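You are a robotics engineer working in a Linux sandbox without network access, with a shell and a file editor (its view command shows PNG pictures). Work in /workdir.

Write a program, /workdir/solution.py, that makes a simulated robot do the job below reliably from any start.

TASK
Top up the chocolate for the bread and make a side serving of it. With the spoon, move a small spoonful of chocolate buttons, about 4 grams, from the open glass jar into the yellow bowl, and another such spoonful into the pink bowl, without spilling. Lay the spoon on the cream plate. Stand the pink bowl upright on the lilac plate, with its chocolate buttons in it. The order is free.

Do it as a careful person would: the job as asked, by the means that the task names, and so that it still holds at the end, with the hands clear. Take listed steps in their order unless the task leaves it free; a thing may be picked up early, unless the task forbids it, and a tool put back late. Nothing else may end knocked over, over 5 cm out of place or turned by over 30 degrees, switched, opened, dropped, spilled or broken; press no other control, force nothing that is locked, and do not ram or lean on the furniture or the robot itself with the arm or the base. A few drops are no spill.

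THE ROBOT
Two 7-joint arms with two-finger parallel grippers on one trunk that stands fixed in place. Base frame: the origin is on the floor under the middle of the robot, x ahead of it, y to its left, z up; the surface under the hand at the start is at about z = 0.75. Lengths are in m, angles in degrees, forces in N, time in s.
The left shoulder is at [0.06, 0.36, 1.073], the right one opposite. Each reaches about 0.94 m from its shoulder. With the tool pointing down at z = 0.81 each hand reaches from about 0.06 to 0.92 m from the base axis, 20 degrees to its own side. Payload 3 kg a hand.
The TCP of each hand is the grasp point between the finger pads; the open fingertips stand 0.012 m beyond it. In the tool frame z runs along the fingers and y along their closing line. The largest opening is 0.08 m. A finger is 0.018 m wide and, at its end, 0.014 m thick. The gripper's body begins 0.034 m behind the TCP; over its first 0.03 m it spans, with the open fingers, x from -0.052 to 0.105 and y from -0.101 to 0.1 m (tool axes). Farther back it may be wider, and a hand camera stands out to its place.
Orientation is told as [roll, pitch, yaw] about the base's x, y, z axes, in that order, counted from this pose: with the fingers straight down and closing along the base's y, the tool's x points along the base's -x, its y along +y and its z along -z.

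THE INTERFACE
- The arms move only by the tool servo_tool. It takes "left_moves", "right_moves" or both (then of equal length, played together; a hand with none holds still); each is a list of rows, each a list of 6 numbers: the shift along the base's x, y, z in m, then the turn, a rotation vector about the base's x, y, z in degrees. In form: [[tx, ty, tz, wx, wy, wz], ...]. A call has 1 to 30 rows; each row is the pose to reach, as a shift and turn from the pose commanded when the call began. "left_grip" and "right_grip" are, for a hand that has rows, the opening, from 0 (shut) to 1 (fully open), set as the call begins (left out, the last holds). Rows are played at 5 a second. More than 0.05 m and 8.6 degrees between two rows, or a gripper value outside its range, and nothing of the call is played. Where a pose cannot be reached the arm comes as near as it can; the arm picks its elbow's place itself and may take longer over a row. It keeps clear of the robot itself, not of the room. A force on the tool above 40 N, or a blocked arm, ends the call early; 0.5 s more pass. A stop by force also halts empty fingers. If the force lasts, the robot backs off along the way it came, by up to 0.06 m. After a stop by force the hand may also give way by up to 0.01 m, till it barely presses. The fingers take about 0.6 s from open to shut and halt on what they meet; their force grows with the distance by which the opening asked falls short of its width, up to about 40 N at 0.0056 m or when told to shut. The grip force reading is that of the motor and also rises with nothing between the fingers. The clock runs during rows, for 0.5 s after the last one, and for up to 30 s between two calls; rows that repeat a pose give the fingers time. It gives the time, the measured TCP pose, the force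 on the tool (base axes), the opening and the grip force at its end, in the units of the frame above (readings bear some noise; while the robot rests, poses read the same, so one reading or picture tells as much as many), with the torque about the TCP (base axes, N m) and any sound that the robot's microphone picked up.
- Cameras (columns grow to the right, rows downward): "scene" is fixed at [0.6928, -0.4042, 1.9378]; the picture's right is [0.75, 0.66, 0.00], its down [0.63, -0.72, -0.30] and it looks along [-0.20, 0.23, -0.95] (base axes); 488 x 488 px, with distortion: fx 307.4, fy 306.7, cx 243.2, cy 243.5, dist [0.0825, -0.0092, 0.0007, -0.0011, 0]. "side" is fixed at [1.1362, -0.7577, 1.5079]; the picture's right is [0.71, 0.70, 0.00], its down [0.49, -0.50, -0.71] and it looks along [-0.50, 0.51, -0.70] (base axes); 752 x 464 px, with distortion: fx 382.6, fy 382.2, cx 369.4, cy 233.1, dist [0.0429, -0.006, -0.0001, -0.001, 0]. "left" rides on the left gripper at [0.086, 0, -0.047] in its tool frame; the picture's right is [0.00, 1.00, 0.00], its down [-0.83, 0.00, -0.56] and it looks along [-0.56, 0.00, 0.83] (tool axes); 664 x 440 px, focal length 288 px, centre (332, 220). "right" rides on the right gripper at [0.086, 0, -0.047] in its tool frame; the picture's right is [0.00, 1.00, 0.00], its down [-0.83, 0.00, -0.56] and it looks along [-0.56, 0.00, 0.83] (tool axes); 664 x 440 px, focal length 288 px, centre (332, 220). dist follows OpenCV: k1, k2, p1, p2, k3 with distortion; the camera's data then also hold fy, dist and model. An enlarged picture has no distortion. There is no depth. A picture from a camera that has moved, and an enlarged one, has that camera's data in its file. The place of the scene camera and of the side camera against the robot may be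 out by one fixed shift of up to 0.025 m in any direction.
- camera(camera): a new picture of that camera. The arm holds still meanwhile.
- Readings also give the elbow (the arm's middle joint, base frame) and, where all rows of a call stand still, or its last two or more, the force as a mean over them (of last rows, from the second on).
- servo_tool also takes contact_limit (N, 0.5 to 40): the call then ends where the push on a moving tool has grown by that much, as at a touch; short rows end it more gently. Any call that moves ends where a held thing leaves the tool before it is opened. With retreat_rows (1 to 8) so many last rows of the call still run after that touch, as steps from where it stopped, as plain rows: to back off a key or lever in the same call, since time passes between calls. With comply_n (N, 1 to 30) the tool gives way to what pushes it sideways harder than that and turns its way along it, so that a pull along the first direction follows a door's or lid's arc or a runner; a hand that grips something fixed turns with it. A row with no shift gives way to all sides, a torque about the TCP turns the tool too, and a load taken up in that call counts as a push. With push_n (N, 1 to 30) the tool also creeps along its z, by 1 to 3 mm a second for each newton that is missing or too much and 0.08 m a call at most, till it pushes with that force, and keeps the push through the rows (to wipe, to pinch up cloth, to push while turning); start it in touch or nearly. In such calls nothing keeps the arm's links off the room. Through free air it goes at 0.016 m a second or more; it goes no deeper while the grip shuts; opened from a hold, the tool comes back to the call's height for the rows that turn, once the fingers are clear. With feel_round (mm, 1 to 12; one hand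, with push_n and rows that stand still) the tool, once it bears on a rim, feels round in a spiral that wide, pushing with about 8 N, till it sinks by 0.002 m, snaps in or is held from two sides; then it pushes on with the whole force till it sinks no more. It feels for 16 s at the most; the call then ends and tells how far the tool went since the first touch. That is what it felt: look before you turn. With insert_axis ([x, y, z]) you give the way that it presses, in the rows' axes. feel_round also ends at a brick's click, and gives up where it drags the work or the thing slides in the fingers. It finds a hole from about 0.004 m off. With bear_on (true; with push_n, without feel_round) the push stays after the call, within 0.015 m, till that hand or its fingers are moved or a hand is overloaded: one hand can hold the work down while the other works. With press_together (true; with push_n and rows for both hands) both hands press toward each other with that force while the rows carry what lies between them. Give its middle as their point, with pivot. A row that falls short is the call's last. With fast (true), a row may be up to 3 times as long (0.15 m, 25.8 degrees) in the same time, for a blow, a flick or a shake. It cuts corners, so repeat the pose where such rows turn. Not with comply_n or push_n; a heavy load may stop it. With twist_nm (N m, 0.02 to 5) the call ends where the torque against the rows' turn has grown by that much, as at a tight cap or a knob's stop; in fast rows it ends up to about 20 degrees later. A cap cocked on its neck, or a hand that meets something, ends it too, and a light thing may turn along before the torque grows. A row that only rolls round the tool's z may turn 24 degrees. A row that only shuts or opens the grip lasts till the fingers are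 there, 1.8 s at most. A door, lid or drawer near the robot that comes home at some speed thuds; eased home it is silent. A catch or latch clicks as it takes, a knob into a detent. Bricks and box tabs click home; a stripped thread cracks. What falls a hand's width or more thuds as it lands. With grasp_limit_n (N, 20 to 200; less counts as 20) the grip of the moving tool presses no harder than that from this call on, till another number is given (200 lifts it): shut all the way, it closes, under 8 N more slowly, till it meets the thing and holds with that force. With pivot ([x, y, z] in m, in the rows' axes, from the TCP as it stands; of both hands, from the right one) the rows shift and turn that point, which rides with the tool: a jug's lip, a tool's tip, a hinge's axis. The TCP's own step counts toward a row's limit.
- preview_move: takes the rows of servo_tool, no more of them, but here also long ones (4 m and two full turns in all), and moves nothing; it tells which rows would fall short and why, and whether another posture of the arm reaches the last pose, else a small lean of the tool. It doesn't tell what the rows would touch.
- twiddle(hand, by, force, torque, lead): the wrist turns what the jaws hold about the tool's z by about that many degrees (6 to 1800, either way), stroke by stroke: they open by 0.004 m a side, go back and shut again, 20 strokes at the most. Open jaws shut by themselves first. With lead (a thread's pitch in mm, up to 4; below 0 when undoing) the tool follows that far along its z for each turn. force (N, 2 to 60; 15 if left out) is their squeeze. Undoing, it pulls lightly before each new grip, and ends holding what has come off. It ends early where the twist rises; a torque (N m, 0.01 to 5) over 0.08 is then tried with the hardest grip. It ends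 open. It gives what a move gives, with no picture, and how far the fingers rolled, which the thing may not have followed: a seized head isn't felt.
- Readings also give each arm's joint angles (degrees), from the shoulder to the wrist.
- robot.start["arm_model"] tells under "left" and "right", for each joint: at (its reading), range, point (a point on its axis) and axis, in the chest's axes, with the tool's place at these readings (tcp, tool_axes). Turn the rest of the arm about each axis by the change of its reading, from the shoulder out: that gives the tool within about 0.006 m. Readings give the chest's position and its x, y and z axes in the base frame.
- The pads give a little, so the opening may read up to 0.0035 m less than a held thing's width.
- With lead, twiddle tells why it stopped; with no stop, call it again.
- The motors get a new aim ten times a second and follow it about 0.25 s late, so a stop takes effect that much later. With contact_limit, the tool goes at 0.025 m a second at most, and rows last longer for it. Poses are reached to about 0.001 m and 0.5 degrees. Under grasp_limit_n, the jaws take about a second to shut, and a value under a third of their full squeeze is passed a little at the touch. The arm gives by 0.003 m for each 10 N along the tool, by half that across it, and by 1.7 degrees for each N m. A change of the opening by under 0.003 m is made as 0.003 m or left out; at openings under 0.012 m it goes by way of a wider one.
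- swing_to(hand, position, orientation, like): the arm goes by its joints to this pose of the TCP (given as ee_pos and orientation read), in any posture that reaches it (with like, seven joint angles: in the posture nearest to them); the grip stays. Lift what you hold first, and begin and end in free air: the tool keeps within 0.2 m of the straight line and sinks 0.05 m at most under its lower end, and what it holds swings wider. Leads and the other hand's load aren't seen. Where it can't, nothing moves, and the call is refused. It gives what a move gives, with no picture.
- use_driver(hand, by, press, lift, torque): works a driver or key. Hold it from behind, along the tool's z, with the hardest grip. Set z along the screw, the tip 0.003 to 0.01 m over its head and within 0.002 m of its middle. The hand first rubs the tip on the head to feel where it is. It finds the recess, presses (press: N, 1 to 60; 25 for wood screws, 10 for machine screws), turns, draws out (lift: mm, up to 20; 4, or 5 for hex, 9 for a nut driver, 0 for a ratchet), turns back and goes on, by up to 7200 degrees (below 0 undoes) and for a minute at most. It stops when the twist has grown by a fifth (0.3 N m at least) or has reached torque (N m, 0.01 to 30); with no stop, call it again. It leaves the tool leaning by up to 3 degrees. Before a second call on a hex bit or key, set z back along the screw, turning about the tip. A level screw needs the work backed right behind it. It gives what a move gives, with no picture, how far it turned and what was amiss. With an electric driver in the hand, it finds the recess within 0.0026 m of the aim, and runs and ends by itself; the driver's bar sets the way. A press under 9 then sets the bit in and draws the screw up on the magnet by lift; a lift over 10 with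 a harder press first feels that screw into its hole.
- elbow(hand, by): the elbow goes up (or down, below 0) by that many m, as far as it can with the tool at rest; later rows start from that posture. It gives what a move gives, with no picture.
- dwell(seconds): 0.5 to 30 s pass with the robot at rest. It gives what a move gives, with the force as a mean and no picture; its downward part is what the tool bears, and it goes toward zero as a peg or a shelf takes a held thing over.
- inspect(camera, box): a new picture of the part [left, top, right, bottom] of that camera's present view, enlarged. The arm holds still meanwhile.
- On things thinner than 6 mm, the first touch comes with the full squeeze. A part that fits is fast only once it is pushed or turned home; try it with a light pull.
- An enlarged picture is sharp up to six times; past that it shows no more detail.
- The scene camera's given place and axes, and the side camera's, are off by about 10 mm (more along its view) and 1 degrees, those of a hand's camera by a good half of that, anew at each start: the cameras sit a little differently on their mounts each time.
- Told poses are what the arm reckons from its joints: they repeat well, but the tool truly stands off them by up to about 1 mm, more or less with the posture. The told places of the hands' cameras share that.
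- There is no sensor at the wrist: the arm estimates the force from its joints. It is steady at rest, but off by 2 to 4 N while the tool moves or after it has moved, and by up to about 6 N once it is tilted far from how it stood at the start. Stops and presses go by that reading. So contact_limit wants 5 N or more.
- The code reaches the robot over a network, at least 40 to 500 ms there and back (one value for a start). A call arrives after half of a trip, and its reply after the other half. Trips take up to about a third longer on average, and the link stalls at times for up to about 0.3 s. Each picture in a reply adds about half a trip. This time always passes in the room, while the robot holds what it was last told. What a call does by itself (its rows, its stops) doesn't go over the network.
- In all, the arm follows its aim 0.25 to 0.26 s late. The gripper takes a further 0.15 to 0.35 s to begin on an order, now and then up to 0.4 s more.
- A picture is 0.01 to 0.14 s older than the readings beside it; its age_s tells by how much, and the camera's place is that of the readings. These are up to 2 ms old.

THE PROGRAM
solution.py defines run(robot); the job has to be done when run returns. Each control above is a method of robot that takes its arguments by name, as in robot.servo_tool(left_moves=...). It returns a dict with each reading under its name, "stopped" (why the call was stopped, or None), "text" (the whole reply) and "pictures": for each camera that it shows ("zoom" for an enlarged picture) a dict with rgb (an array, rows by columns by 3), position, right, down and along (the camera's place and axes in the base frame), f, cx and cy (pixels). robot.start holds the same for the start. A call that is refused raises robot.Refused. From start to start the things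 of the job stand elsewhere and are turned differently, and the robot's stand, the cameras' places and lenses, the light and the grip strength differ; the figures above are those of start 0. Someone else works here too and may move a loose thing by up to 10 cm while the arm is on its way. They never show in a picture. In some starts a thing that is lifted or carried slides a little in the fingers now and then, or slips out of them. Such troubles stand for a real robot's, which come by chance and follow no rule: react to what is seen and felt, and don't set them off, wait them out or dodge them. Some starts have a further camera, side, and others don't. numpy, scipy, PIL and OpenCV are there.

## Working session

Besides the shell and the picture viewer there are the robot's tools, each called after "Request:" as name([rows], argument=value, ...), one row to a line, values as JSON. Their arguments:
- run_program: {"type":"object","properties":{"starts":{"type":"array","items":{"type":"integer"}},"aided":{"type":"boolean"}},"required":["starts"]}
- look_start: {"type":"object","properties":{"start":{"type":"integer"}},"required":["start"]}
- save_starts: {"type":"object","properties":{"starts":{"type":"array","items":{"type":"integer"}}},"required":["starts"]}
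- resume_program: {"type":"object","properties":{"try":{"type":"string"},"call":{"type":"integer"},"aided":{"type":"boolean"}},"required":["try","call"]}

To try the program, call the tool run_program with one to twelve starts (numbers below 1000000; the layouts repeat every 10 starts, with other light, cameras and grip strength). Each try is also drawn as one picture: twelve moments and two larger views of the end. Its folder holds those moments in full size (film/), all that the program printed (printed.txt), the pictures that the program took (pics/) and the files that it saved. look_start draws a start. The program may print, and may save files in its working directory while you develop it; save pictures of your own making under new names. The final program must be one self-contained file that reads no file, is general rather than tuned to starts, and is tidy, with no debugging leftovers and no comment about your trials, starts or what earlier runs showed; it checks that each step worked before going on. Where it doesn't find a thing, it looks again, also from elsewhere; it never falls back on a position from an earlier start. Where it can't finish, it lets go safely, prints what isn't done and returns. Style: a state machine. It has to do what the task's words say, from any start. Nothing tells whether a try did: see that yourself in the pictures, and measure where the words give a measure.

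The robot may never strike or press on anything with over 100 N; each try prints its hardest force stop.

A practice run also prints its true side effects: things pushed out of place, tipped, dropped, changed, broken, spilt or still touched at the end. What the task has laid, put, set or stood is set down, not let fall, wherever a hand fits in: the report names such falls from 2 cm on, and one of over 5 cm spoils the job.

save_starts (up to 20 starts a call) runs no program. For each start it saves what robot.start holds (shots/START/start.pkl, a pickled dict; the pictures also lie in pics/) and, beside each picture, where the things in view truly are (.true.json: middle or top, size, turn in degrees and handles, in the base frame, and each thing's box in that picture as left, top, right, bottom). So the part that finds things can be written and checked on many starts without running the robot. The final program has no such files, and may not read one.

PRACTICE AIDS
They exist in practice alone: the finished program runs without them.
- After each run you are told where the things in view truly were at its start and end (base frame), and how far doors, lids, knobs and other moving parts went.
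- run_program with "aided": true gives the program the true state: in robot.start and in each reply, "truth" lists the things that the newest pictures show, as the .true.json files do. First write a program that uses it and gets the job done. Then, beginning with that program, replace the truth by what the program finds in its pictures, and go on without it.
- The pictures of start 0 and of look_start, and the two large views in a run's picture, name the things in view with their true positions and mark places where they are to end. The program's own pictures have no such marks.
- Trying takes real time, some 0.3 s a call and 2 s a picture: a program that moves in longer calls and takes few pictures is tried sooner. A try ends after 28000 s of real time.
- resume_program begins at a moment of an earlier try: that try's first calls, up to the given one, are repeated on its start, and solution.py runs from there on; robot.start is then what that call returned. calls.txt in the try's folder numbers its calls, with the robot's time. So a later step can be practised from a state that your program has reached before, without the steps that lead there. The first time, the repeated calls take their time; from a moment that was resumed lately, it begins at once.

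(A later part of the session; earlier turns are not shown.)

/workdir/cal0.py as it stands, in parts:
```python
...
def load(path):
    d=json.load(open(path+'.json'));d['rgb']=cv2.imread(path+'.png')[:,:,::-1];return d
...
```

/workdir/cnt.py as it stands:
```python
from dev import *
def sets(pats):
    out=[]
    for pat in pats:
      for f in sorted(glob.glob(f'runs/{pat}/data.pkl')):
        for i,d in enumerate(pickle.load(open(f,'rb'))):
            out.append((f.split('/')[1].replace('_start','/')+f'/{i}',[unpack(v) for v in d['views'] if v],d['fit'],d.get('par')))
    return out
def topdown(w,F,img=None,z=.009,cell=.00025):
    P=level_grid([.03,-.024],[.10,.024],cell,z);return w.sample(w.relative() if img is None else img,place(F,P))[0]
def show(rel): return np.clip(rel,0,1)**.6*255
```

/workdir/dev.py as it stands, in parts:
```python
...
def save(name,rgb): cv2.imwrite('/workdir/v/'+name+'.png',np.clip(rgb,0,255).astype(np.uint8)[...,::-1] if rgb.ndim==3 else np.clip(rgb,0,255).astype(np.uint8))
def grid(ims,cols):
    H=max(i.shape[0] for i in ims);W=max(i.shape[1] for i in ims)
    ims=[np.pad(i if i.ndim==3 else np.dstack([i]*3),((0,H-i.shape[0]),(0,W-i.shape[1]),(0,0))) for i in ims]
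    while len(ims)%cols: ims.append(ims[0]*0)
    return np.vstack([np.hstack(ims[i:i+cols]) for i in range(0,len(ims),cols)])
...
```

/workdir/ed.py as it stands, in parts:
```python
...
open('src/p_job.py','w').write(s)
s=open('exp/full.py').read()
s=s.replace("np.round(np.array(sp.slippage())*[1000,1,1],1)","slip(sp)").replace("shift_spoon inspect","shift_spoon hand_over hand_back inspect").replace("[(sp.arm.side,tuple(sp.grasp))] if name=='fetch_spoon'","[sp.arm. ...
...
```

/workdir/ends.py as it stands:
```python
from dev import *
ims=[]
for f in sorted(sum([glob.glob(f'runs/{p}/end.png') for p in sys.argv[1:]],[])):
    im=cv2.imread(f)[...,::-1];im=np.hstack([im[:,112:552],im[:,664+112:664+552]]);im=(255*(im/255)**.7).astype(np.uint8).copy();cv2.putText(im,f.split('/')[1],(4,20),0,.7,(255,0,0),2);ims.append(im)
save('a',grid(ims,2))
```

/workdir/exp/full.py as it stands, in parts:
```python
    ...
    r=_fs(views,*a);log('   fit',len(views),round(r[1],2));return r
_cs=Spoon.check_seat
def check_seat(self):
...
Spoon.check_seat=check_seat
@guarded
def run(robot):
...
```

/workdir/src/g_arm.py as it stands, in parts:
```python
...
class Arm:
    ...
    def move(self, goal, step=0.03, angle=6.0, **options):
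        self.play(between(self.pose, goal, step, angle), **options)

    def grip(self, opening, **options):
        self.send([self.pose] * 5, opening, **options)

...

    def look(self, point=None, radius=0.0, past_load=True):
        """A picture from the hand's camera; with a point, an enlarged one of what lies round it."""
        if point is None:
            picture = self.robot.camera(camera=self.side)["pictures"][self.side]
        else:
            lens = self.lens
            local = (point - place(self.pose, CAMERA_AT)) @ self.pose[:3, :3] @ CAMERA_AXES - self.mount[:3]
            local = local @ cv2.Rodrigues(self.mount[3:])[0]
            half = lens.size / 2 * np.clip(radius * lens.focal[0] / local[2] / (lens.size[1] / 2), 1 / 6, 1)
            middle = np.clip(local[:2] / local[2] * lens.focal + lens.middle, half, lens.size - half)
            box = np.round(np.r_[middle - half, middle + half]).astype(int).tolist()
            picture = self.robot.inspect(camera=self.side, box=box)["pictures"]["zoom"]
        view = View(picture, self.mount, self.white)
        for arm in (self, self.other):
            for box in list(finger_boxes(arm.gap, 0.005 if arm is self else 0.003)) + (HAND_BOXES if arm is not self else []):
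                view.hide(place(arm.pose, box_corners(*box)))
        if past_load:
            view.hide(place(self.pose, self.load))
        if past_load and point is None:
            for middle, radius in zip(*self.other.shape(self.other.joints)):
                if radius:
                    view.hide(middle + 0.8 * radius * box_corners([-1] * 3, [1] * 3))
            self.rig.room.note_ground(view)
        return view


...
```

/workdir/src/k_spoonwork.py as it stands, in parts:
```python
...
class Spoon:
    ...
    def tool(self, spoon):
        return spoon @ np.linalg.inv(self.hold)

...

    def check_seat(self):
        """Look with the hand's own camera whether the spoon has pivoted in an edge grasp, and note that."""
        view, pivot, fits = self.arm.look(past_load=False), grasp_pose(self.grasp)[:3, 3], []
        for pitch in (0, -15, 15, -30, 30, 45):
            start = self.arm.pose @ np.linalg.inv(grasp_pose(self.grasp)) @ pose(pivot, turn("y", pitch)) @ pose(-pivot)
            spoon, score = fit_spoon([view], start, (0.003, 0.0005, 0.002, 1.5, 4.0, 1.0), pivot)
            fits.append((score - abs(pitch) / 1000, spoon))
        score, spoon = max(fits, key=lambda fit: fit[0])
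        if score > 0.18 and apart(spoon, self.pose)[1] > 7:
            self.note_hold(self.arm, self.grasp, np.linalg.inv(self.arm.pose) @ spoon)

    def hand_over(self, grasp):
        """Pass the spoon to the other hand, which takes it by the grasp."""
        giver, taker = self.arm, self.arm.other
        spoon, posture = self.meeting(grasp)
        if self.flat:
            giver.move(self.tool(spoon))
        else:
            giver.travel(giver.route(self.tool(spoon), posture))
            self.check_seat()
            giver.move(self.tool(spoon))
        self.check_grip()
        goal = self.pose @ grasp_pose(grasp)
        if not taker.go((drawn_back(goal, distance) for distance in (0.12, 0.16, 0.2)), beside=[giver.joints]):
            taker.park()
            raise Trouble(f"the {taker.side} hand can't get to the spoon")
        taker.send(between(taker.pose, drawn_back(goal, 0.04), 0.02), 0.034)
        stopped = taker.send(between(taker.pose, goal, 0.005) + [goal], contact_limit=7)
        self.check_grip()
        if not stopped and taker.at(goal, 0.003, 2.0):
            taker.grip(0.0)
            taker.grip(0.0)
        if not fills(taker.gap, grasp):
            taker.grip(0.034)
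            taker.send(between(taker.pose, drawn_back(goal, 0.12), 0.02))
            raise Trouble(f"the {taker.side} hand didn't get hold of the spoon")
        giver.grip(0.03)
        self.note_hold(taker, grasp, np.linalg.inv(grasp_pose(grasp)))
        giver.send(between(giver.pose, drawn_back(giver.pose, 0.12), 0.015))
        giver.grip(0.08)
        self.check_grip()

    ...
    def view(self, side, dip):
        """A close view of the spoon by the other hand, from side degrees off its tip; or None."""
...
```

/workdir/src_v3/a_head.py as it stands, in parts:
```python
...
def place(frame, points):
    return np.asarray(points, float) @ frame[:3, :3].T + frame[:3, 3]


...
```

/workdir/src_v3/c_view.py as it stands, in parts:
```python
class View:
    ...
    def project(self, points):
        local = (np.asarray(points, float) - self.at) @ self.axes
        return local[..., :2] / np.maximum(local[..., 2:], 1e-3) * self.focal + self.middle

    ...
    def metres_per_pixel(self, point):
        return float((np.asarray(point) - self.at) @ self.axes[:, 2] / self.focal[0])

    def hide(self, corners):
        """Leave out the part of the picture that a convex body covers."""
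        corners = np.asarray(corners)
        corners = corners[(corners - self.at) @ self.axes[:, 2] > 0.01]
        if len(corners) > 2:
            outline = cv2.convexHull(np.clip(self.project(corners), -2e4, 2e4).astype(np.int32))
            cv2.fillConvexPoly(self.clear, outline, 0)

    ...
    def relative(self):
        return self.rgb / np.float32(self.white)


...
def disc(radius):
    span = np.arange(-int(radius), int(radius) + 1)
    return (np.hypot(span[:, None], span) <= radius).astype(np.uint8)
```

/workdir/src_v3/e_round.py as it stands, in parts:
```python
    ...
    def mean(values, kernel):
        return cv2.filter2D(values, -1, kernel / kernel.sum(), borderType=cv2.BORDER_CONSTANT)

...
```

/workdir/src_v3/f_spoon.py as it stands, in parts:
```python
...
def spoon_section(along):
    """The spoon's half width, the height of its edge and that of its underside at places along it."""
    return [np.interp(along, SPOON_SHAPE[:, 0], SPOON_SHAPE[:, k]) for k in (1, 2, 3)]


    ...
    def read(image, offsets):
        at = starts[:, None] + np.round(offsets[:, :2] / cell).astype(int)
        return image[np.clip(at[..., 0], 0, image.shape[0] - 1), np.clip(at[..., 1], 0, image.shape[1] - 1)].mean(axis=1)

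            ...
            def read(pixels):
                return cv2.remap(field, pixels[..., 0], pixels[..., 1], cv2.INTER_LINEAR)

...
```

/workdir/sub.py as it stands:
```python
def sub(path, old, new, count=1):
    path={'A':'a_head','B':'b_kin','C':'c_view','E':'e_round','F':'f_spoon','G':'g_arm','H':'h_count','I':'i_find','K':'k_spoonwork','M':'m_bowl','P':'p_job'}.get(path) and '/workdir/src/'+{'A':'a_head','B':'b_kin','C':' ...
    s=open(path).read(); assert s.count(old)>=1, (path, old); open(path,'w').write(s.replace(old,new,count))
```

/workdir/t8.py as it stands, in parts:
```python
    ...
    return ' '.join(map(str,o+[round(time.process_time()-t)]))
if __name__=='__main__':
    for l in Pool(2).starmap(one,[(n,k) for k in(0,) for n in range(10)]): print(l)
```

```bash
cd /workdir && export OMP_NUM_THREADS=1 && python - <<'E'
from sub import sub
import re
s=open('src/k_spoonwork.py').read()
a=s.index('    def check_seat');b=s.index('    def hand_over');s=s[:a]+s[b:]
open('src/k_spoonwork.py','w').write(s)
sub('K','''            self.check_seat()
            giver.move(self.tool(spoon))
''','')
sub('K','0.02), 0.034)','0.02), 0.044)')
sub('K','taker.grip(0.034)','taker.grip(0.044)')
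sub('G',', past_load=True','')
sub('G','''        if past_load:
            view.hide(place(self.pose, self.load))
        if past_load and point is None:''','''        view.hide(place(self.pose, self.load))
        if point is None:''')
s=open('exp/full.py').read();a=s.index('_cs=Spoon');b=s.index('@guarded');open('exp/full.py','w').write(s[:a]+s[b:])
E
./ex.sh full; python ends.py '020*10[13457]'; for s in 101 103 104 105 107; do grep -E " inspect" runs/020_start$s/log.txt | grep -v "> inspect" | awk '{printf "%s%s@%s ", $7, ($4=="pour"?"*":""), $(NF-1)*1000}'; echo; done
```

```text
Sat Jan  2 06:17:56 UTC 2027
0@14.5 8@14.5 8@15.5 3@16.5 6*@15.5 0@15.5 2@15.5 5*@14.1 0@14.1 
0@14.5 9@14.5 7@15.9 6*@16.5 0@16.5 5*@16.5 0@16.5 
0@14.5 9@14.5 6*@15.9 0@15.9 3@15.9 4@14.9 5*@14.3 0@14.3 
0@14.5 10@14.5 10@16.3 6*@18.1 0@18.1 1@18.1 2@16.3 4@14.9 8@14.3 6*@15.3 0@15.3 
0@14.5 12@14.5 6*@17.1 0@17.1 3@17.1 6*@16.1 0@16.1 
```

View /workdir/v/a.png

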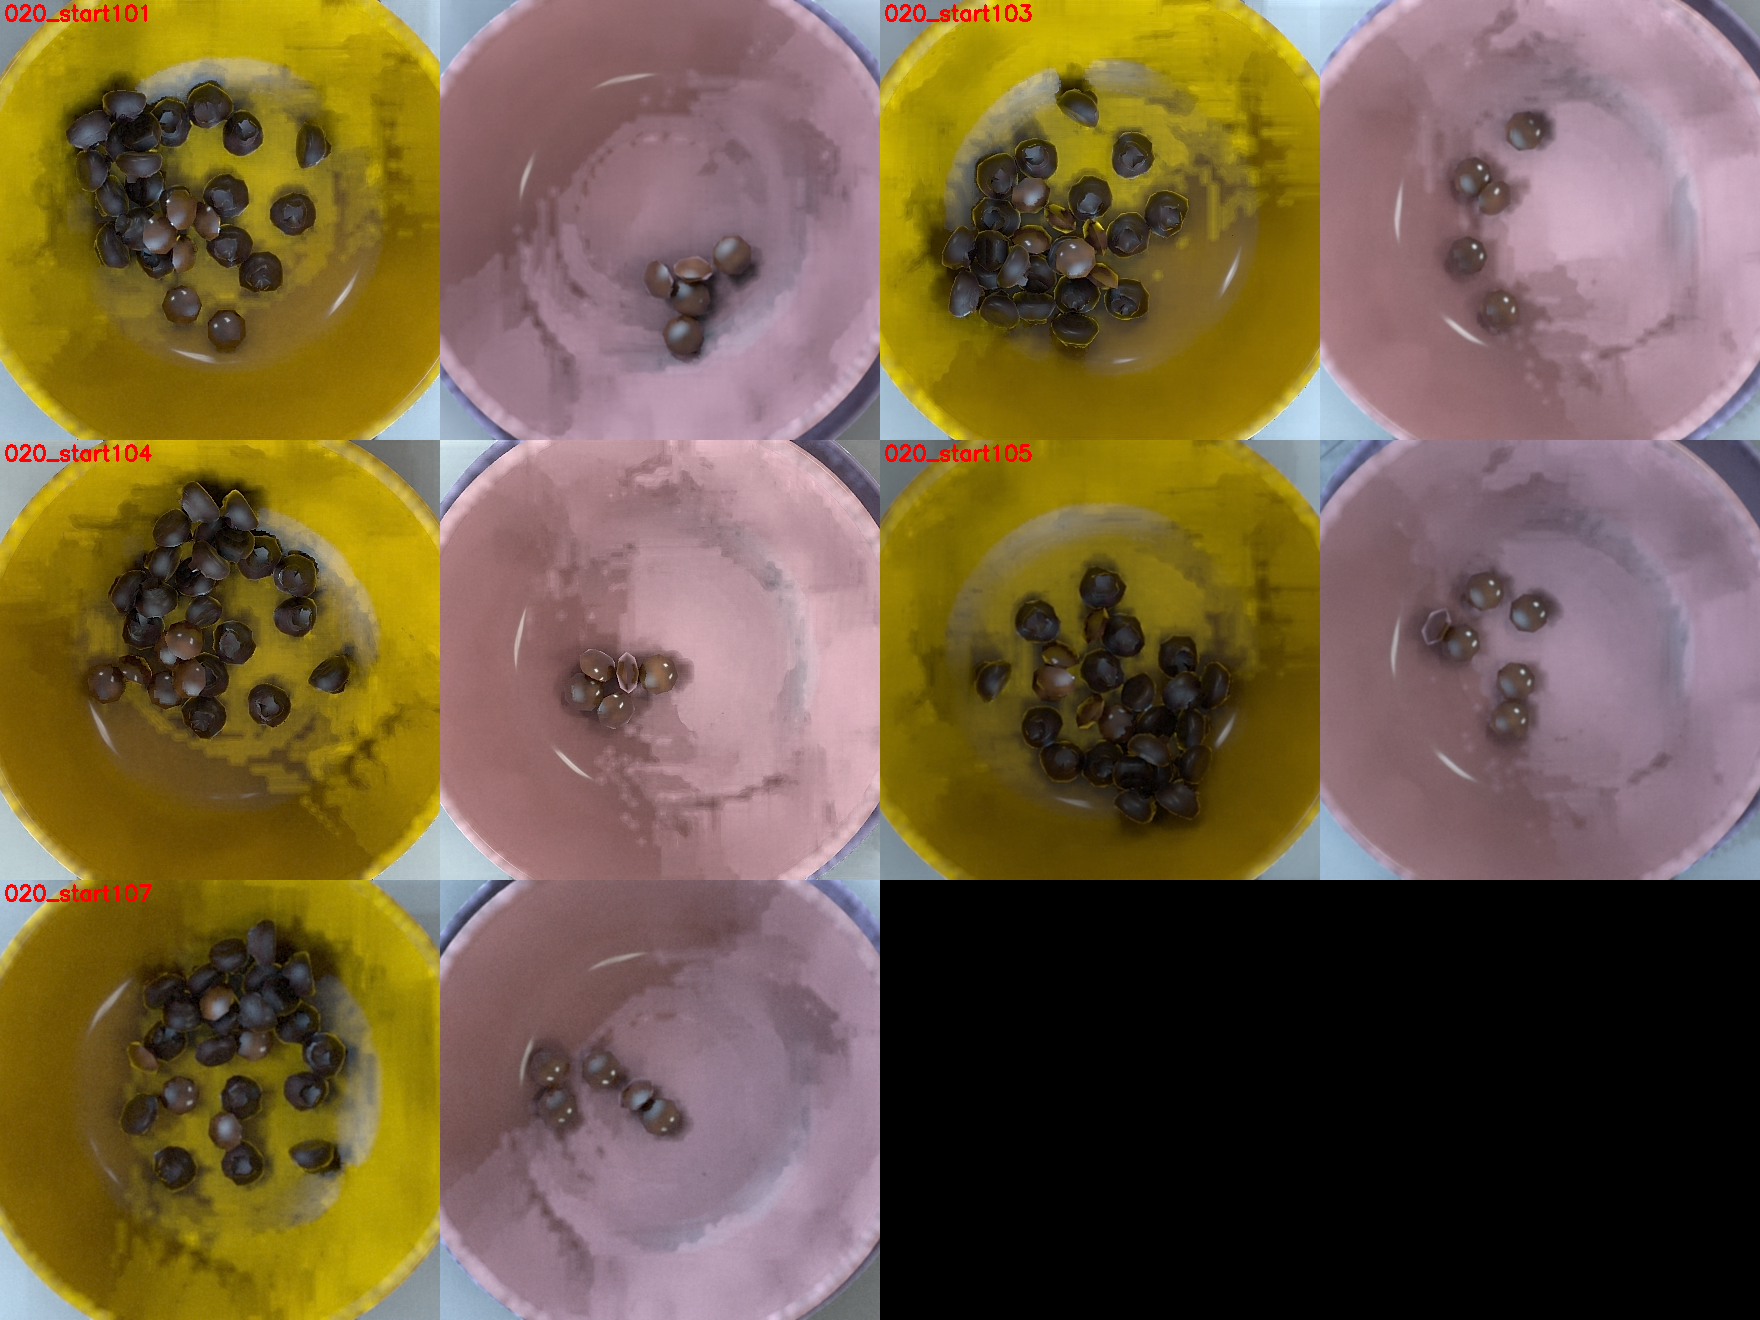

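```bash
cd /workdir && export OMP_NUM_THREADS=1 && cat > newcount.py <<'E'
from cnt import *
PAR=dict(a=.0050,c=.0027,faint=.06,bias=.25,we=1.0,neg=1.0,mir=.6,thr=.12,wo=.15,wh=.0015,blur=.00025)
ROUND=np.exp(2j*np.pi*np.arange(24)/24)
INSIDE=np.sqrt((np.arange(28)+.5)/28)*np.exp(2.4j*np.arange(28))*.92

def ramp(x,a,b): return np.clip((x-a)/(b-a),0,1)
class Sight:
    def __init__(s,view,spoon):
        s.view,s.spoon=view,spoon
        s.scale=view.metres_per_pixel(place(spoon,SPOON_HOLLOW))
        L=np.log(cv2.GaussianBlur(view.relative().astype(np.float32),(0,0),.8)+.02)
        red,green,blue=np.moveaxis(L,-1,0);warm=red-blue
        brown=ramp(warm,.12,.28)*ramp(red-green,.08,.2)*ramp(green,-.35,-.6)*ramp(red,-2.4,-2.0)
        mirror=np.maximum(ramp(warm,.9,1.08),ramp(blue,-1.9,-2.3))
        s.colour=(brown*(1-mirror*(1+PAR['mir']))-(1-brown)*PAR['neg']).astype(np.float32)
        G=0;E=0
        for im in (blue,warm):
            g=cv2.Sobel(im,-1,1,0)/8+1j*cv2.Sobel(im,-1,0,1)/8;G=G+g*g;E=E+abs(g)**2
        G=G/(E+PAR['faint']**2);G=np.dstack([G.real,G.imag]).astype(np.float32)
        s.edges=[cv2.GaussianBlur(G,(0,0),b/s.scale) for b in(.0006,PAR['blur'])]
    def ellipses(s,B):
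        local=(place(s.spoon,B[:,:3])-s.view.at)@s.view.axes;n=B[:,3:]@s.spoon[:3,:3].T@s.view.axes
        k=s.view.focal[0]/local[:,2];u=(local[:,0]+1j*local[:,1])*k+complex(*s.view.middle)
        m=n[:,0]+1j*n[:,1]-n[:,2]*(local[:,0]+1j*local[:,1])/local[:,2];t=np.minimum(abs(m),1)
        return [v[:,None] for v in(u.astype(np.complex64),(m/(abs(m)+1e-9)).astype(np.complex64),np.float32(k*np.sqrt(PAR['a']**2*(1-t*t)+PAR['c']**2*t*t)),np.float32(k*PAR['a']),np.float32(local[:,2]))]
    def read(s,im,z): return cv2.remap(im,np.ascontiguousarray(z.real,np.float32),np.ascontiguousarray(z.imag,np.float32),cv2.INTER_LINEAR)
    def rim(s,E,fine):
        u,m,b,a,d=E;z=u+m*(b*ROUND.real+1j*a*ROUND.imag);n=m*(a*ROUND.real+1j*b*ROUND.imag)
        e=s.read(s.edges[fine],z);n2=n*n
        return z,((e[...,0]*n2.real+e[...,1]*n2.imag)/abs(n2)-PAR['bias'])*abs(n)/a/len(ROUND)*PAR['we']
    def beside(s,others,fine):
        near=np.full(s.colour.shape,9.,np.float32);left=s.colour.copy();Z=V=D=np.zeros(0)
        if len(others):
            E=s.ellipses(others);Z,V=s.rim(E,fine)
            for k in np.argsort(-E[4][:,0]):
                poly=np.round(np.c_[Z[k].real,Z[k].imag]).astype(np.int32);cv2.fillConvexPoly(near,poly,float(E[4][k,0]));cv2.fillConvexPoly(left,poly,0.)
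            seen=s.read(near,Z)>=E[4]-1e-5;D=(E[4]+0*V)[seen];Z,V=Z[seen],V[seen]
        def gain(B):
            u,m,b,a,d=E=s.ellipses(B);z,v=s.rim(E,fine)
            g=(v*(s.read(near,z)>d)).sum(1)+s.read(left,u+m*(b*INSIDE.real+1j*a*INSIDE.imag)).mean(1)*(b/a)[:,0]
            w=(Z-u)/m
            return g-(((w.real/b)**2+(w.imag/a)**2<1)&(D>d))@V
        return gain
def surface(x,y):
    width,edge,under=spoon_section(x);return under+.001+(edge-under-.001)*np.minimum((y/(width+1e-4))**2,1.),width
def unlikely(B,others):
    z,width=surface(B[:,0],B[:,1]);over=(B[:,2]-z)*1000
    p=PAR['wh']*(over-5)**2*(over>5)+.05*np.maximum(2.-over,0)**2+.05*np.maximum((abs(B[:,1])-width)*1000,0)**2
    for o in others:
        d=B[:,:3]-o[:3];r=np.linalg.norm(d,axis=1)+1e-9;room=r
        for c in((d*B[:,3:]).sum(1)/r,d@o[3:]/r):
            room=room-1/np.sqrt(c*c/PAR['c']**2+(1-c*c)/PAR['a']**2)
        p=p+PAR['wo']*np.maximum(-room*1000,0)**2
    return p
def unit(n): return n/np.linalg.norm(n,axis=-1,keepdims=True)
def find2(views,spoon,seed=0):
    rnd=np.random.default_rng(seed);S=[Sight(v,spoon) for v in views]
    x,y,h=np.mgrid[40:97:1.5,-19.5:20:1.5,3:14:1.5]/1000;z,width=surface(x,y);P=np.stack([x,y,z+h],-1)[abs(y)<width]
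    def judge(others,fine):
        G=[s.beside(others,fine) for s in S]
        return lambda B:sum(g(B) for g in G)/len(G)-unlikely(B,others)
    def polish(b,J,sp=.0012,sn=2.):
        for fine,n in((0,400),(0,200),(1,200),(1,150),(1,150),(1,100)):
            B=np.r_[[b],np.c_[b[:3]+sp*rnd.standard_normal((n,3)),unit(b[3:]+sn*rnd.standard_normal((n,3)))]]
            g=J[fine](B);b=B[g.argmax()];sp*=.65;sn=min(sn*.5,.5)
        return g.max(),b
    F=np.zeros((0,6));gains=[]
    while True:
        J=[judge(F,f) for f in(0,1)]
        B=np.c_[P,unit(rnd.standard_normal(P.shape))];g=J[0](B);T=[]
        for _ in range(5):
            b=B[g.argmax()];T.append(polish(b,J));g[np.linalg.norm(P-b[:3],axis=1)<.0035]=-9
        nxt,b=max(T,key=lambda t:t[0])
        if nxt<PAR['thr']*.3 or len(F)>=13: break
        F=np.r_[F,[b]];gains=[]
        for k in range(len(F)):
            o=np.delete(F,k,0);J=[judge(o,f) for f in(0,1)]
            g0=J[1](F[k:k+1])[0];g,b=polish(F[k],J,.0008,.7) if np.linalg.norm(F[k,:3]-F[-1,:3])<.014 else (-9,0)
            if g>g0: F[k]=b
            gains.append(max(g,g0))
    return F,np.array(gains),nxt,S
def overlay(S,F,gains,size=250,mid=.066):
    out=[]
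    for s in S:
        w=s.view;u=w.project(place(s.spoon,[mid,0,.008])).astype(int);r=int(.027/s.scale);k=size/2/r
        im=np.pad(w.relative(),((r,r),(r,r),(0,0)))[u[1]:u[1]+2*r,u[0]:u[0]+2*r];im=cv2.resize(show(im),(size,size),interpolation=cv2.INTER_CUBIC)
        if len(F):
            Z=s.rim(s.ellipses(F),1)[0]
            for z,g in zip(Z,gains):
                for p in z: cv2.circle(im,(int(((p.real-u[0]+r+.5)*k-.5)*16),int(((p.imag-u[1]+r+.5)*k-.5)*16)),10,(0,255,0) if g>PAR['thr'] else (0,0,255),-1,cv2.LINE_AA,4)
        out.append(im)
    return out
if __name__=='__main__':
    import time
    A={s[0]:s for s in sets(sorted({n.split('/')[0]+'_start'+n.split('/')[1] for n in sys.argv[1:]}))};ims=[]
    for n in sys.argv[1:]:
        _,V,F,par=A[n];t=time.time();B,g,nxt,S=find2(V,F);print(n,par,len(B),np.sort(g).round(2),round(nxt,2),round(time.time()-t,1))
        o=overlay(S,B,g,300);cv2.putText(o[0],n,(2,16),0,.55,(255,0,0),2);ims+=o
    save('a',grid(ims,6))
E
python newcount.py 018/7/3 018/7/9 018/7/10 018/7/14 019/100/4 019/109/3 020/107/2 020/107/5
```

```text
018/7/3 7 6 [0.4  0.5  0.75 0.88 0.88 1.11] 0.02 1.2
018/7/9 8 8 [0.07 0.09 0.22 0.25 0.32 0.42 0.58 0.68] 0.03 1.7
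018/7/10 7 5 [0.83 0.87 0.88 0.93 1.04] 0.01 0.8
018/7/14 5 4 [0.65 0.69 0.86 0.97] 0.02 0.6
019/100/4 6 6 [0.38 0.39 0.49 0.52 0.64 1.18] 0.01 1.1
019/109/3 5 7 [0.09 0.31 0.32 0.37 0.4  0.45 0.56] -0.03 1.3
020/107/2 6 6 [0.06 0.61 0.79 0.86 0.88 1.  ] -0.02 1.1
020/107/5 6 5 [0.4  0.6  0.69 0.76 0.83] 0.0 0.9
```

View /workdir/v/a.png

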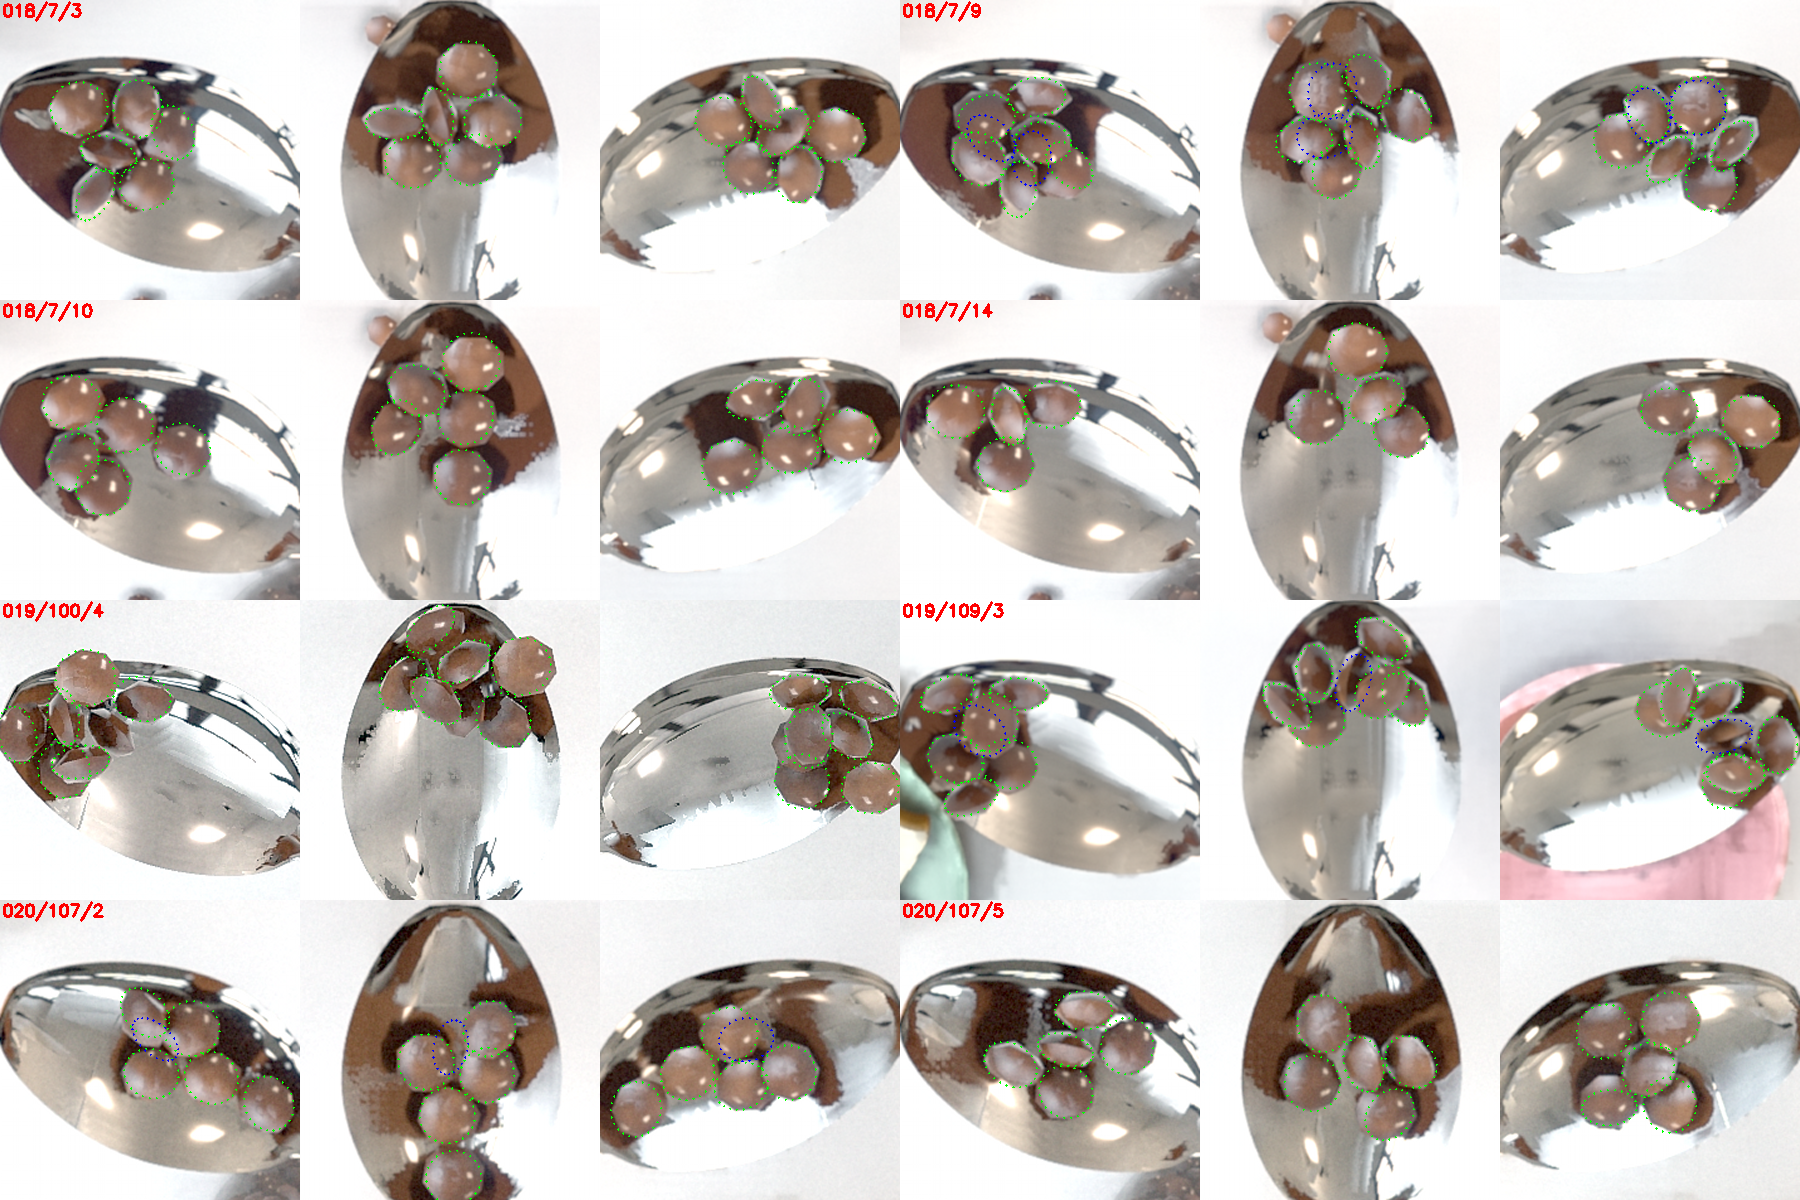

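```bash
cd /workdir && export OMP_NUM_THREADS=1 && cat > labels.py <<'E'
LAB={'010/27':dict(enumerate([0,4,5,3,6,5,1])),'011/21':dict(enumerate([0,4,4,0,1,0,0,3,0,0,1,1,1,1,1])),'011/28':dict(enumerate([0,2,2])),
'014/0':{1:7,2:3,3:8,5:5,6:4,7:7},'014/1':{1:3,2:8,3:5,6:4,7:6},'014/4':{3:5,5:4,6:8,7:5},'014/5':{4:8,5:1,6:4,9:3,10:5,12:6},
'017/2':{1:7,2:7,3:4,4:4,5:3,6:3,7:5,8:5,9:4,10:4,11:8,12:8},'018/7':{1:11,2:3,3:6,4:5,7:2,9:6,10:5,11:4,12:3,14:4},
'019/100':{4:7,10:5},'019/102':{2:6,6:5},'019/106':{3:5,8:6},'019/109':{3:7,10:4},
'020/101':{4:6,7:5},'020/103':{3:6,5:5},'020/104':{2:6,6:5},'020/105':{3:5,9:6},'020/107':{2:5,5:5}}
def label(n):
    a,b,c=n.split('/');return LAB.get(a+'/'+b,{}).get(int(c))
E
cat > evalc.py <<'E'
from newcount import *
from labels import label
from multiprocessing import Pool
def one(f):
    out=[]
    for n,V,F,par in sets([f]):
        if len(V)==5: V=V[1:4]
        if len(V)<2: continue
        B,g,nxt,S=find2(V,F);out.append((n,par,B,g,nxt))
    return out
if __name__=='__main__':
    runs=[f.split('/')[1] for p in sys.argv[1:] for f in sorted(glob.glob(f'runs/{p}/data.pkl'))]
    R=sum(Pool(2).map(one,runs,1),[]);pickle.dump(R,open('counts.pkl','wb'))
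    for n,par,B,g,nxt in R:
        c=(g>PAR['thr']).sum();L=label(n)
        if (L is None and (c or par)) or (L is not None and (c!=L or (len(g) and g.min()<.3))): print(n,'lab',L,'old',par,'new',c,np.sort(g)[:3].round(2),'XX' if L is not None and L!=c else '')
    print(sum(label(r[0]) is not None for r in R))
E
time python evalc.py '01[0-9]*' '020*'
```

```text
010/27/1 lab 4 old (0.0194, 0.04) new 5 [0.11 0.12 0.15] XX
010/27/2 lab 5 old (0.0155, 0.04) new 5 [0.08 0.27 0.64] 
010/27/4 lab 6 old (0.0143, 0.04) new 5 [0.72 0.75 0.95] XX
010/27/5 lab 5 old (0.0141, 0.04) new 6 [0.2  0.22 0.37] XX
014/0/3 lab 8 old 6 new 7 [0.28 0.3  0.31] XX
014/0/5 lab 5 old 4 new 5 [0.16 0.47 0.66] 
014/0/7 lab 7 old 6 new 8 [0.25 0.26 0.28] XX
014/1/2 lab 8 old 8 new 8 [0.07 0.36 0.52] 
014/1/3 lab 5 old 5 new 6 [0.14 0.43 0.78] XX
014/1/7 lab 6 old 6 new 6 [0.28 0.33 0.67] 
014/4/2 lab None old 9 new 9 [0.44 0.44 0.53] 
014/5/12 lab 6 old 5 new 6 [0.23 0.47 0.58] 
017/2/1 lab 7 old 7 new 7 [0.27 0.52 0.69] 
017/2/2 lab 7 old 7 new 7 [0.08 0.42 0.49] 
017/2/4 lab 4 old 5 new 4 [0.04 0.73 0.85] 
017/2/7 lab 5 old 5 new 5 [0.06 0.61 0.65] 
017/2/10 lab 4 old 4 new 5 [0.16 0.3  0.67] XX
017/2/11 lab 8 old 8 new 9 [0.12 0.39 0.39] XX
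017/2/12 lab 8 old 8 new 9 [0.14 0.36 0.39] XX
017/2/13 lab None old 3 new 3 [1.07 1.08 1.17] 
017/2/14 lab None old 3 new 3 [0.91 1.04 1.06] 
017/2/15 lab None old 2 new 2 [0.79 1.01] 
017/2/16 lab None old 2 new 3 [0.25 0.27 0.98] 
018/7/1 lab 11 old 12 new 10 [0.1  0.36 0.38] XX
018/7/2 lab 3 old 3 new 3 [0.12 0.95 1.04] 
018/7/8 lab None old 1 new 1 [1.07] 
018/7/9 lab 6 old 8 new 6 [0.07 0.09 0.22] 
018/7/13 lab None old 7 new 6 [0.64 0.77 0.77] 
019/100/1 lab None old 8 new 9 [0.12 0.15 0.16] 
019/100/2 lab None old 7 new 7 [0.31 0.39 0.44] 
019/100/3 lab None old 7 new 7 [0.34 0.39 0.56] 
019/100/4 lab 7 old 6 new 6 [0.38 0.39 0.49] XX
019/100/6 lab None old 3 new 3 [0.55 0.87 1.15] 
019/100/7 lab None old 2 new 2 [0.91 0.95] 
019/100/8 lab None old 4 new 4 [0.77 0.78 0.84] 
019/100/9 lab None old 7 new 8 [0.11 0.14 0.25] 
019/102/1 lab None old 11 new 12 [0.05 0.16 0.26] 
019/102/2 lab 6 old 6 new 7 [0.07 0.11 0.29] XX
019/102/4 lab None old 1 new 1 [1.05] 
019/102/5 lab None old 3 new 3 [0.52 0.83 0.96] 
019/106/1 lab None old 8 new 8 [0.08 0.27 0.32] 
019/106/2 lab None old 9 new 8 [0.12 0.12 0.15] 
019/106/3 lab 5 old 5 new 5 [0.27 0.63 0.67] 
019/106/5 lab None old 4 new 3 [0.12 0.34 0.4 ] 
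019/106/6 lab None old 4 new 5 [0.2  0.3  0.42] 
019/106/7 lab None old 7 new 6 [0.24 0.24 0.27] 
019/106/8 lab 6 old 6 new 5 [0.16 0.44 0.54] XX
019/109/1 lab None old 11 new 10 [0.09 0.24 0.31] 
019/109/2 lab None old 9 new 9 [0.14 0.14 0.4 ] 
019/109/3 lab 7 old 5 new 6 [0.09 0.31 0.32] XX
019/109/5 lab None old 1 new 1 [1.02] 
019/109/6 lab None old 4 new 2 [0.9  0.95] 
019/109/7 lab None old 2 new 2 [0.59 0.66] 
019/109/8 lab None old 10 new 8 [0.06 0.1  0.11] 
019/109/9 lab None old 4 new 4 [0.06 0.34 0.54] 
020/101/1 lab None old 8 new 8 [0.11 0.22 0.44] 
020/101/2 lab None old 8 new 8 [0.07 0.39 0.49] 
020/101/3 lab None old 3 new 3 [0.63 0.84 1.02] 
020/101/6 lab None old 2 new 2 [0.99 1.01] 
020/101/7 lab 5 old 5 new 5 [0.07 0.44 0.74] 
020/103/1 lab None old 9 new 8 [0.06 0.08 0.24] 
020/103/2 lab None old 7 new 8 [0.22 0.23 0.32] 
020/103/3 lab 6 old 6 new 6 [0.08 0.3  0.61] 
020/104/1 lab None old 9 new 10 [0.07 0.17 0.33] 
020/104/2 lab 6 old 6 new 6 [0.07 0.51 0.63] 
020/104/4 lab None old 3 new 3 [0.89 0.93 0.96] 
020/104/5 lab None old 4 new 4 [0.91 0.95 0.96] 
020/105/1 lab None old 10 new 13 [0.15 0.16 0.18] 
020/105/2 lab None old 10 new 10 [0.04 0.29 0.45] 
020/105/3 lab 5 old 6 new 6 [0.08 0.52 0.62] XX
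020/105/5 lab None old 1 new 1 [1.05] 
020/105/6 lab None old 2 new 2 [0.95 0.99] 
020/105/7 lab None old 4 new 3 [0.1  0.55 0.65] 
020/105/8 lab None old 8 new 8 [0.48 0.51 0.59] 
020/105/9 lab 6 old 6 new 6 [0.07 0.1  0.39] 
020/107/1 lab None old 12 new 12 [0.12 0.28 0.32] 
020/107/2 lab 5 old 6 new 5 [0.06 0.61 0.79] 
020/107/4 lab None old 3 new 3 [0.44 0.8  0.84] 
86
real	1m14.516s
user	2m19.809s
sys	0m4.057s
```

```bash
cd /workdir && export OMP_NUM_THREADS=1 && cat > t17.py <<'E'
# statistics from confident fits: size, view shifts, colours
from newcount import *
from scipy.optimize import minimize
R={r[0]:r for r in pickle.load(open('counts.pkl','rb'))}
pos=[];neg=[];sizes=[];shifts=[];H=[]
for n,V,F,par in sets(['014*','017*','018*','019*','020*']):
    if n not in R: continue
    _,_,B,g,nxt=R[n];B=B[g>.12];g=g[g>.12]
    if len(B)<2 or g.min()<.4: continue
    if len(V)==5: V=V[1:4]
    S=[Sight(v,F) for v in V]
    z,w=surface(B[:,0],B[:,1]);H+=list(np.c_[B[:,:2],B[:,2]-z,abs(B[:,5])])
    sc=lambda:sum(s.rim(s.ellipses(B),1)[1].sum() for s in S)/len(B)/3
    T={}
    for a in(.0046,.0048,.005,.0052,.0054):
        for c in(.0023,.0025,.0027,.0029,.0031): PAR['a'],PAR['c']=a,c;T[a,c]=sc()
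    PAR['a'],PAR['c']=.005,.0027;sizes.append(list(T.values()))
    for s in S:
        m0=s.view.middle.copy();best=[]
        for dx in range(-3,4):
            for dy in range(-3,4): s.view.middle=m0+[dx,dy];best.append((s.rim(s.ellipses(B),1)[1].sum(),dx,dy))
        s.view.middle=m0;shifts.append(max(best)[1:])
        m=np.zeros(s.colour.shape,np.uint8)
        for zz in s.rim(s.ellipses(B),1)[0]: cv2.fillConvexPoly(m,np.round(np.c_[zz.real,zz.imag]).astype(np.int32),1)
        L=np.log(cv2.GaussianBlur(s.view.relative().astype(np.float32),(0,0),.8)+.02)
        pos.append(L[cv2.erode(m,disc(1.5))>0][::5]);neg.append(L[(cv2.dilate(m,disc(1.5))==0)&(cv2.dilate(m,disc(25))>0)][::5])
print(len(sizes));print(np.mean(sizes,0).reshape(5,5));print('shift rms',np.sqrt((np.array(shifts)**2).mean(0)))
H=np.array(H);print('over',np.percentile(H[:,2],[1,5,25,50,75,95,99])*1000);print('x',np.percentile(H[:,0],[0,1,50,99,100]))
pos,neg=np.concatenate(pos),np.concatenate(neg);pickle.dump((pos,neg),open('col.pkl','wb'))
e=[np.arange(-.2,1.5,.1),np.arange(-3.2,.3,.2)]
f=lambda L:np.histogram2d(L[:,0]-L[:,2],L[:,2],e)[0]
p,q=f(pos),f(neg);np.set_printoptions(linewidth=200)
print('blue ',' '.join('%4.1f'%b for b in e[1][:-1]))
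for w,a,b in zip(e[0],p,q): print('%4.1f '%w,' '.join('%4d'%(100*x/(x+y)) if x+y>150 else '   .' for x,y in zip(a,b)))
E
python t17.py
```

```text
55
[[0.112  0.1183 0.1233 0.1264 0.1274]
 [0.1707 0.1752 0.1779 0.1786 0.177 ]
 [0.204  0.2059 0.2058 0.2033 0.1986]
 [0.2017 0.2008 0.1976 0.1923 0.185 ]
 [0.1656 0.1622 0.1567 0.1494 0.1403]]
shift rms [1.1388 1.1703]
over [ 3.2939  3.9199  4.787   5.5002  6.1775  8.4413 10.5067]
x [0.0428 0.0448 0.0705 0.0896 0.0912]
blue  -3.2 -3.0 -2.8 -2.6 -2.4 -2.2 -2.0 -1.8 -1.6 -1.4 -1.2 -1.0 -0.8 -0.6 -0.4 -0.2  0.0
-0.2     .    .    .    .    .    .    .    .    0    0    0    0    0    0    0    0    0
-0.1     .    .    .    .    0    0    1    0    1    1    2    2    3    7    1    0    0
 0.0     .    .    .    0    0    1    1    4    4    5    4    3   10   33    8    0    0
 0.1     .    .    .    1    4    3    3   13   14   14   12   13   21   26    9    1    0
 0.2     .    .    0    1    3    4   13   43   45   42   51   58   55   26   13    5    0
 0.3     .    1    1    2    4   13   39   67   68   75   88   93   89   75   52   13    0
 0.4     1    2    2    3    9   34   62   76   84   92   96   96   94    .    .    .    .
 0.5     1    1    4    7   19   43   72   85   94   98   97    .    .    .    .    .    .
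 0.6     1    2    5   14   25   42   72   93   98   99   96    .    .    .    .    .    .
 0.7     1    3    9   20   28   32   64   96   99   99    .    .    .    .    .    .    .
 0.8     2    6   12   21   21   26   46   93   99   98    .    .    .    .    .    .    .
 0.9     3    8   15   19   15   16   44    .    .    .    .    .    .    .    .    .    .
 1.0     4   11   15   11    6    6   28    .    .    .    .    .    .    .    .    .    .
 1.1     7   11    9    5    3    3    .    .    .    .    .    .    .    .    .    .    .
 1.2     8    6    3    2    7    .    .    .    .    .    .    .    .    .    .    .    .
 1.3     7    3    2    .    .    .    .    .    .    .    .    .    .    .    .    .    .
```

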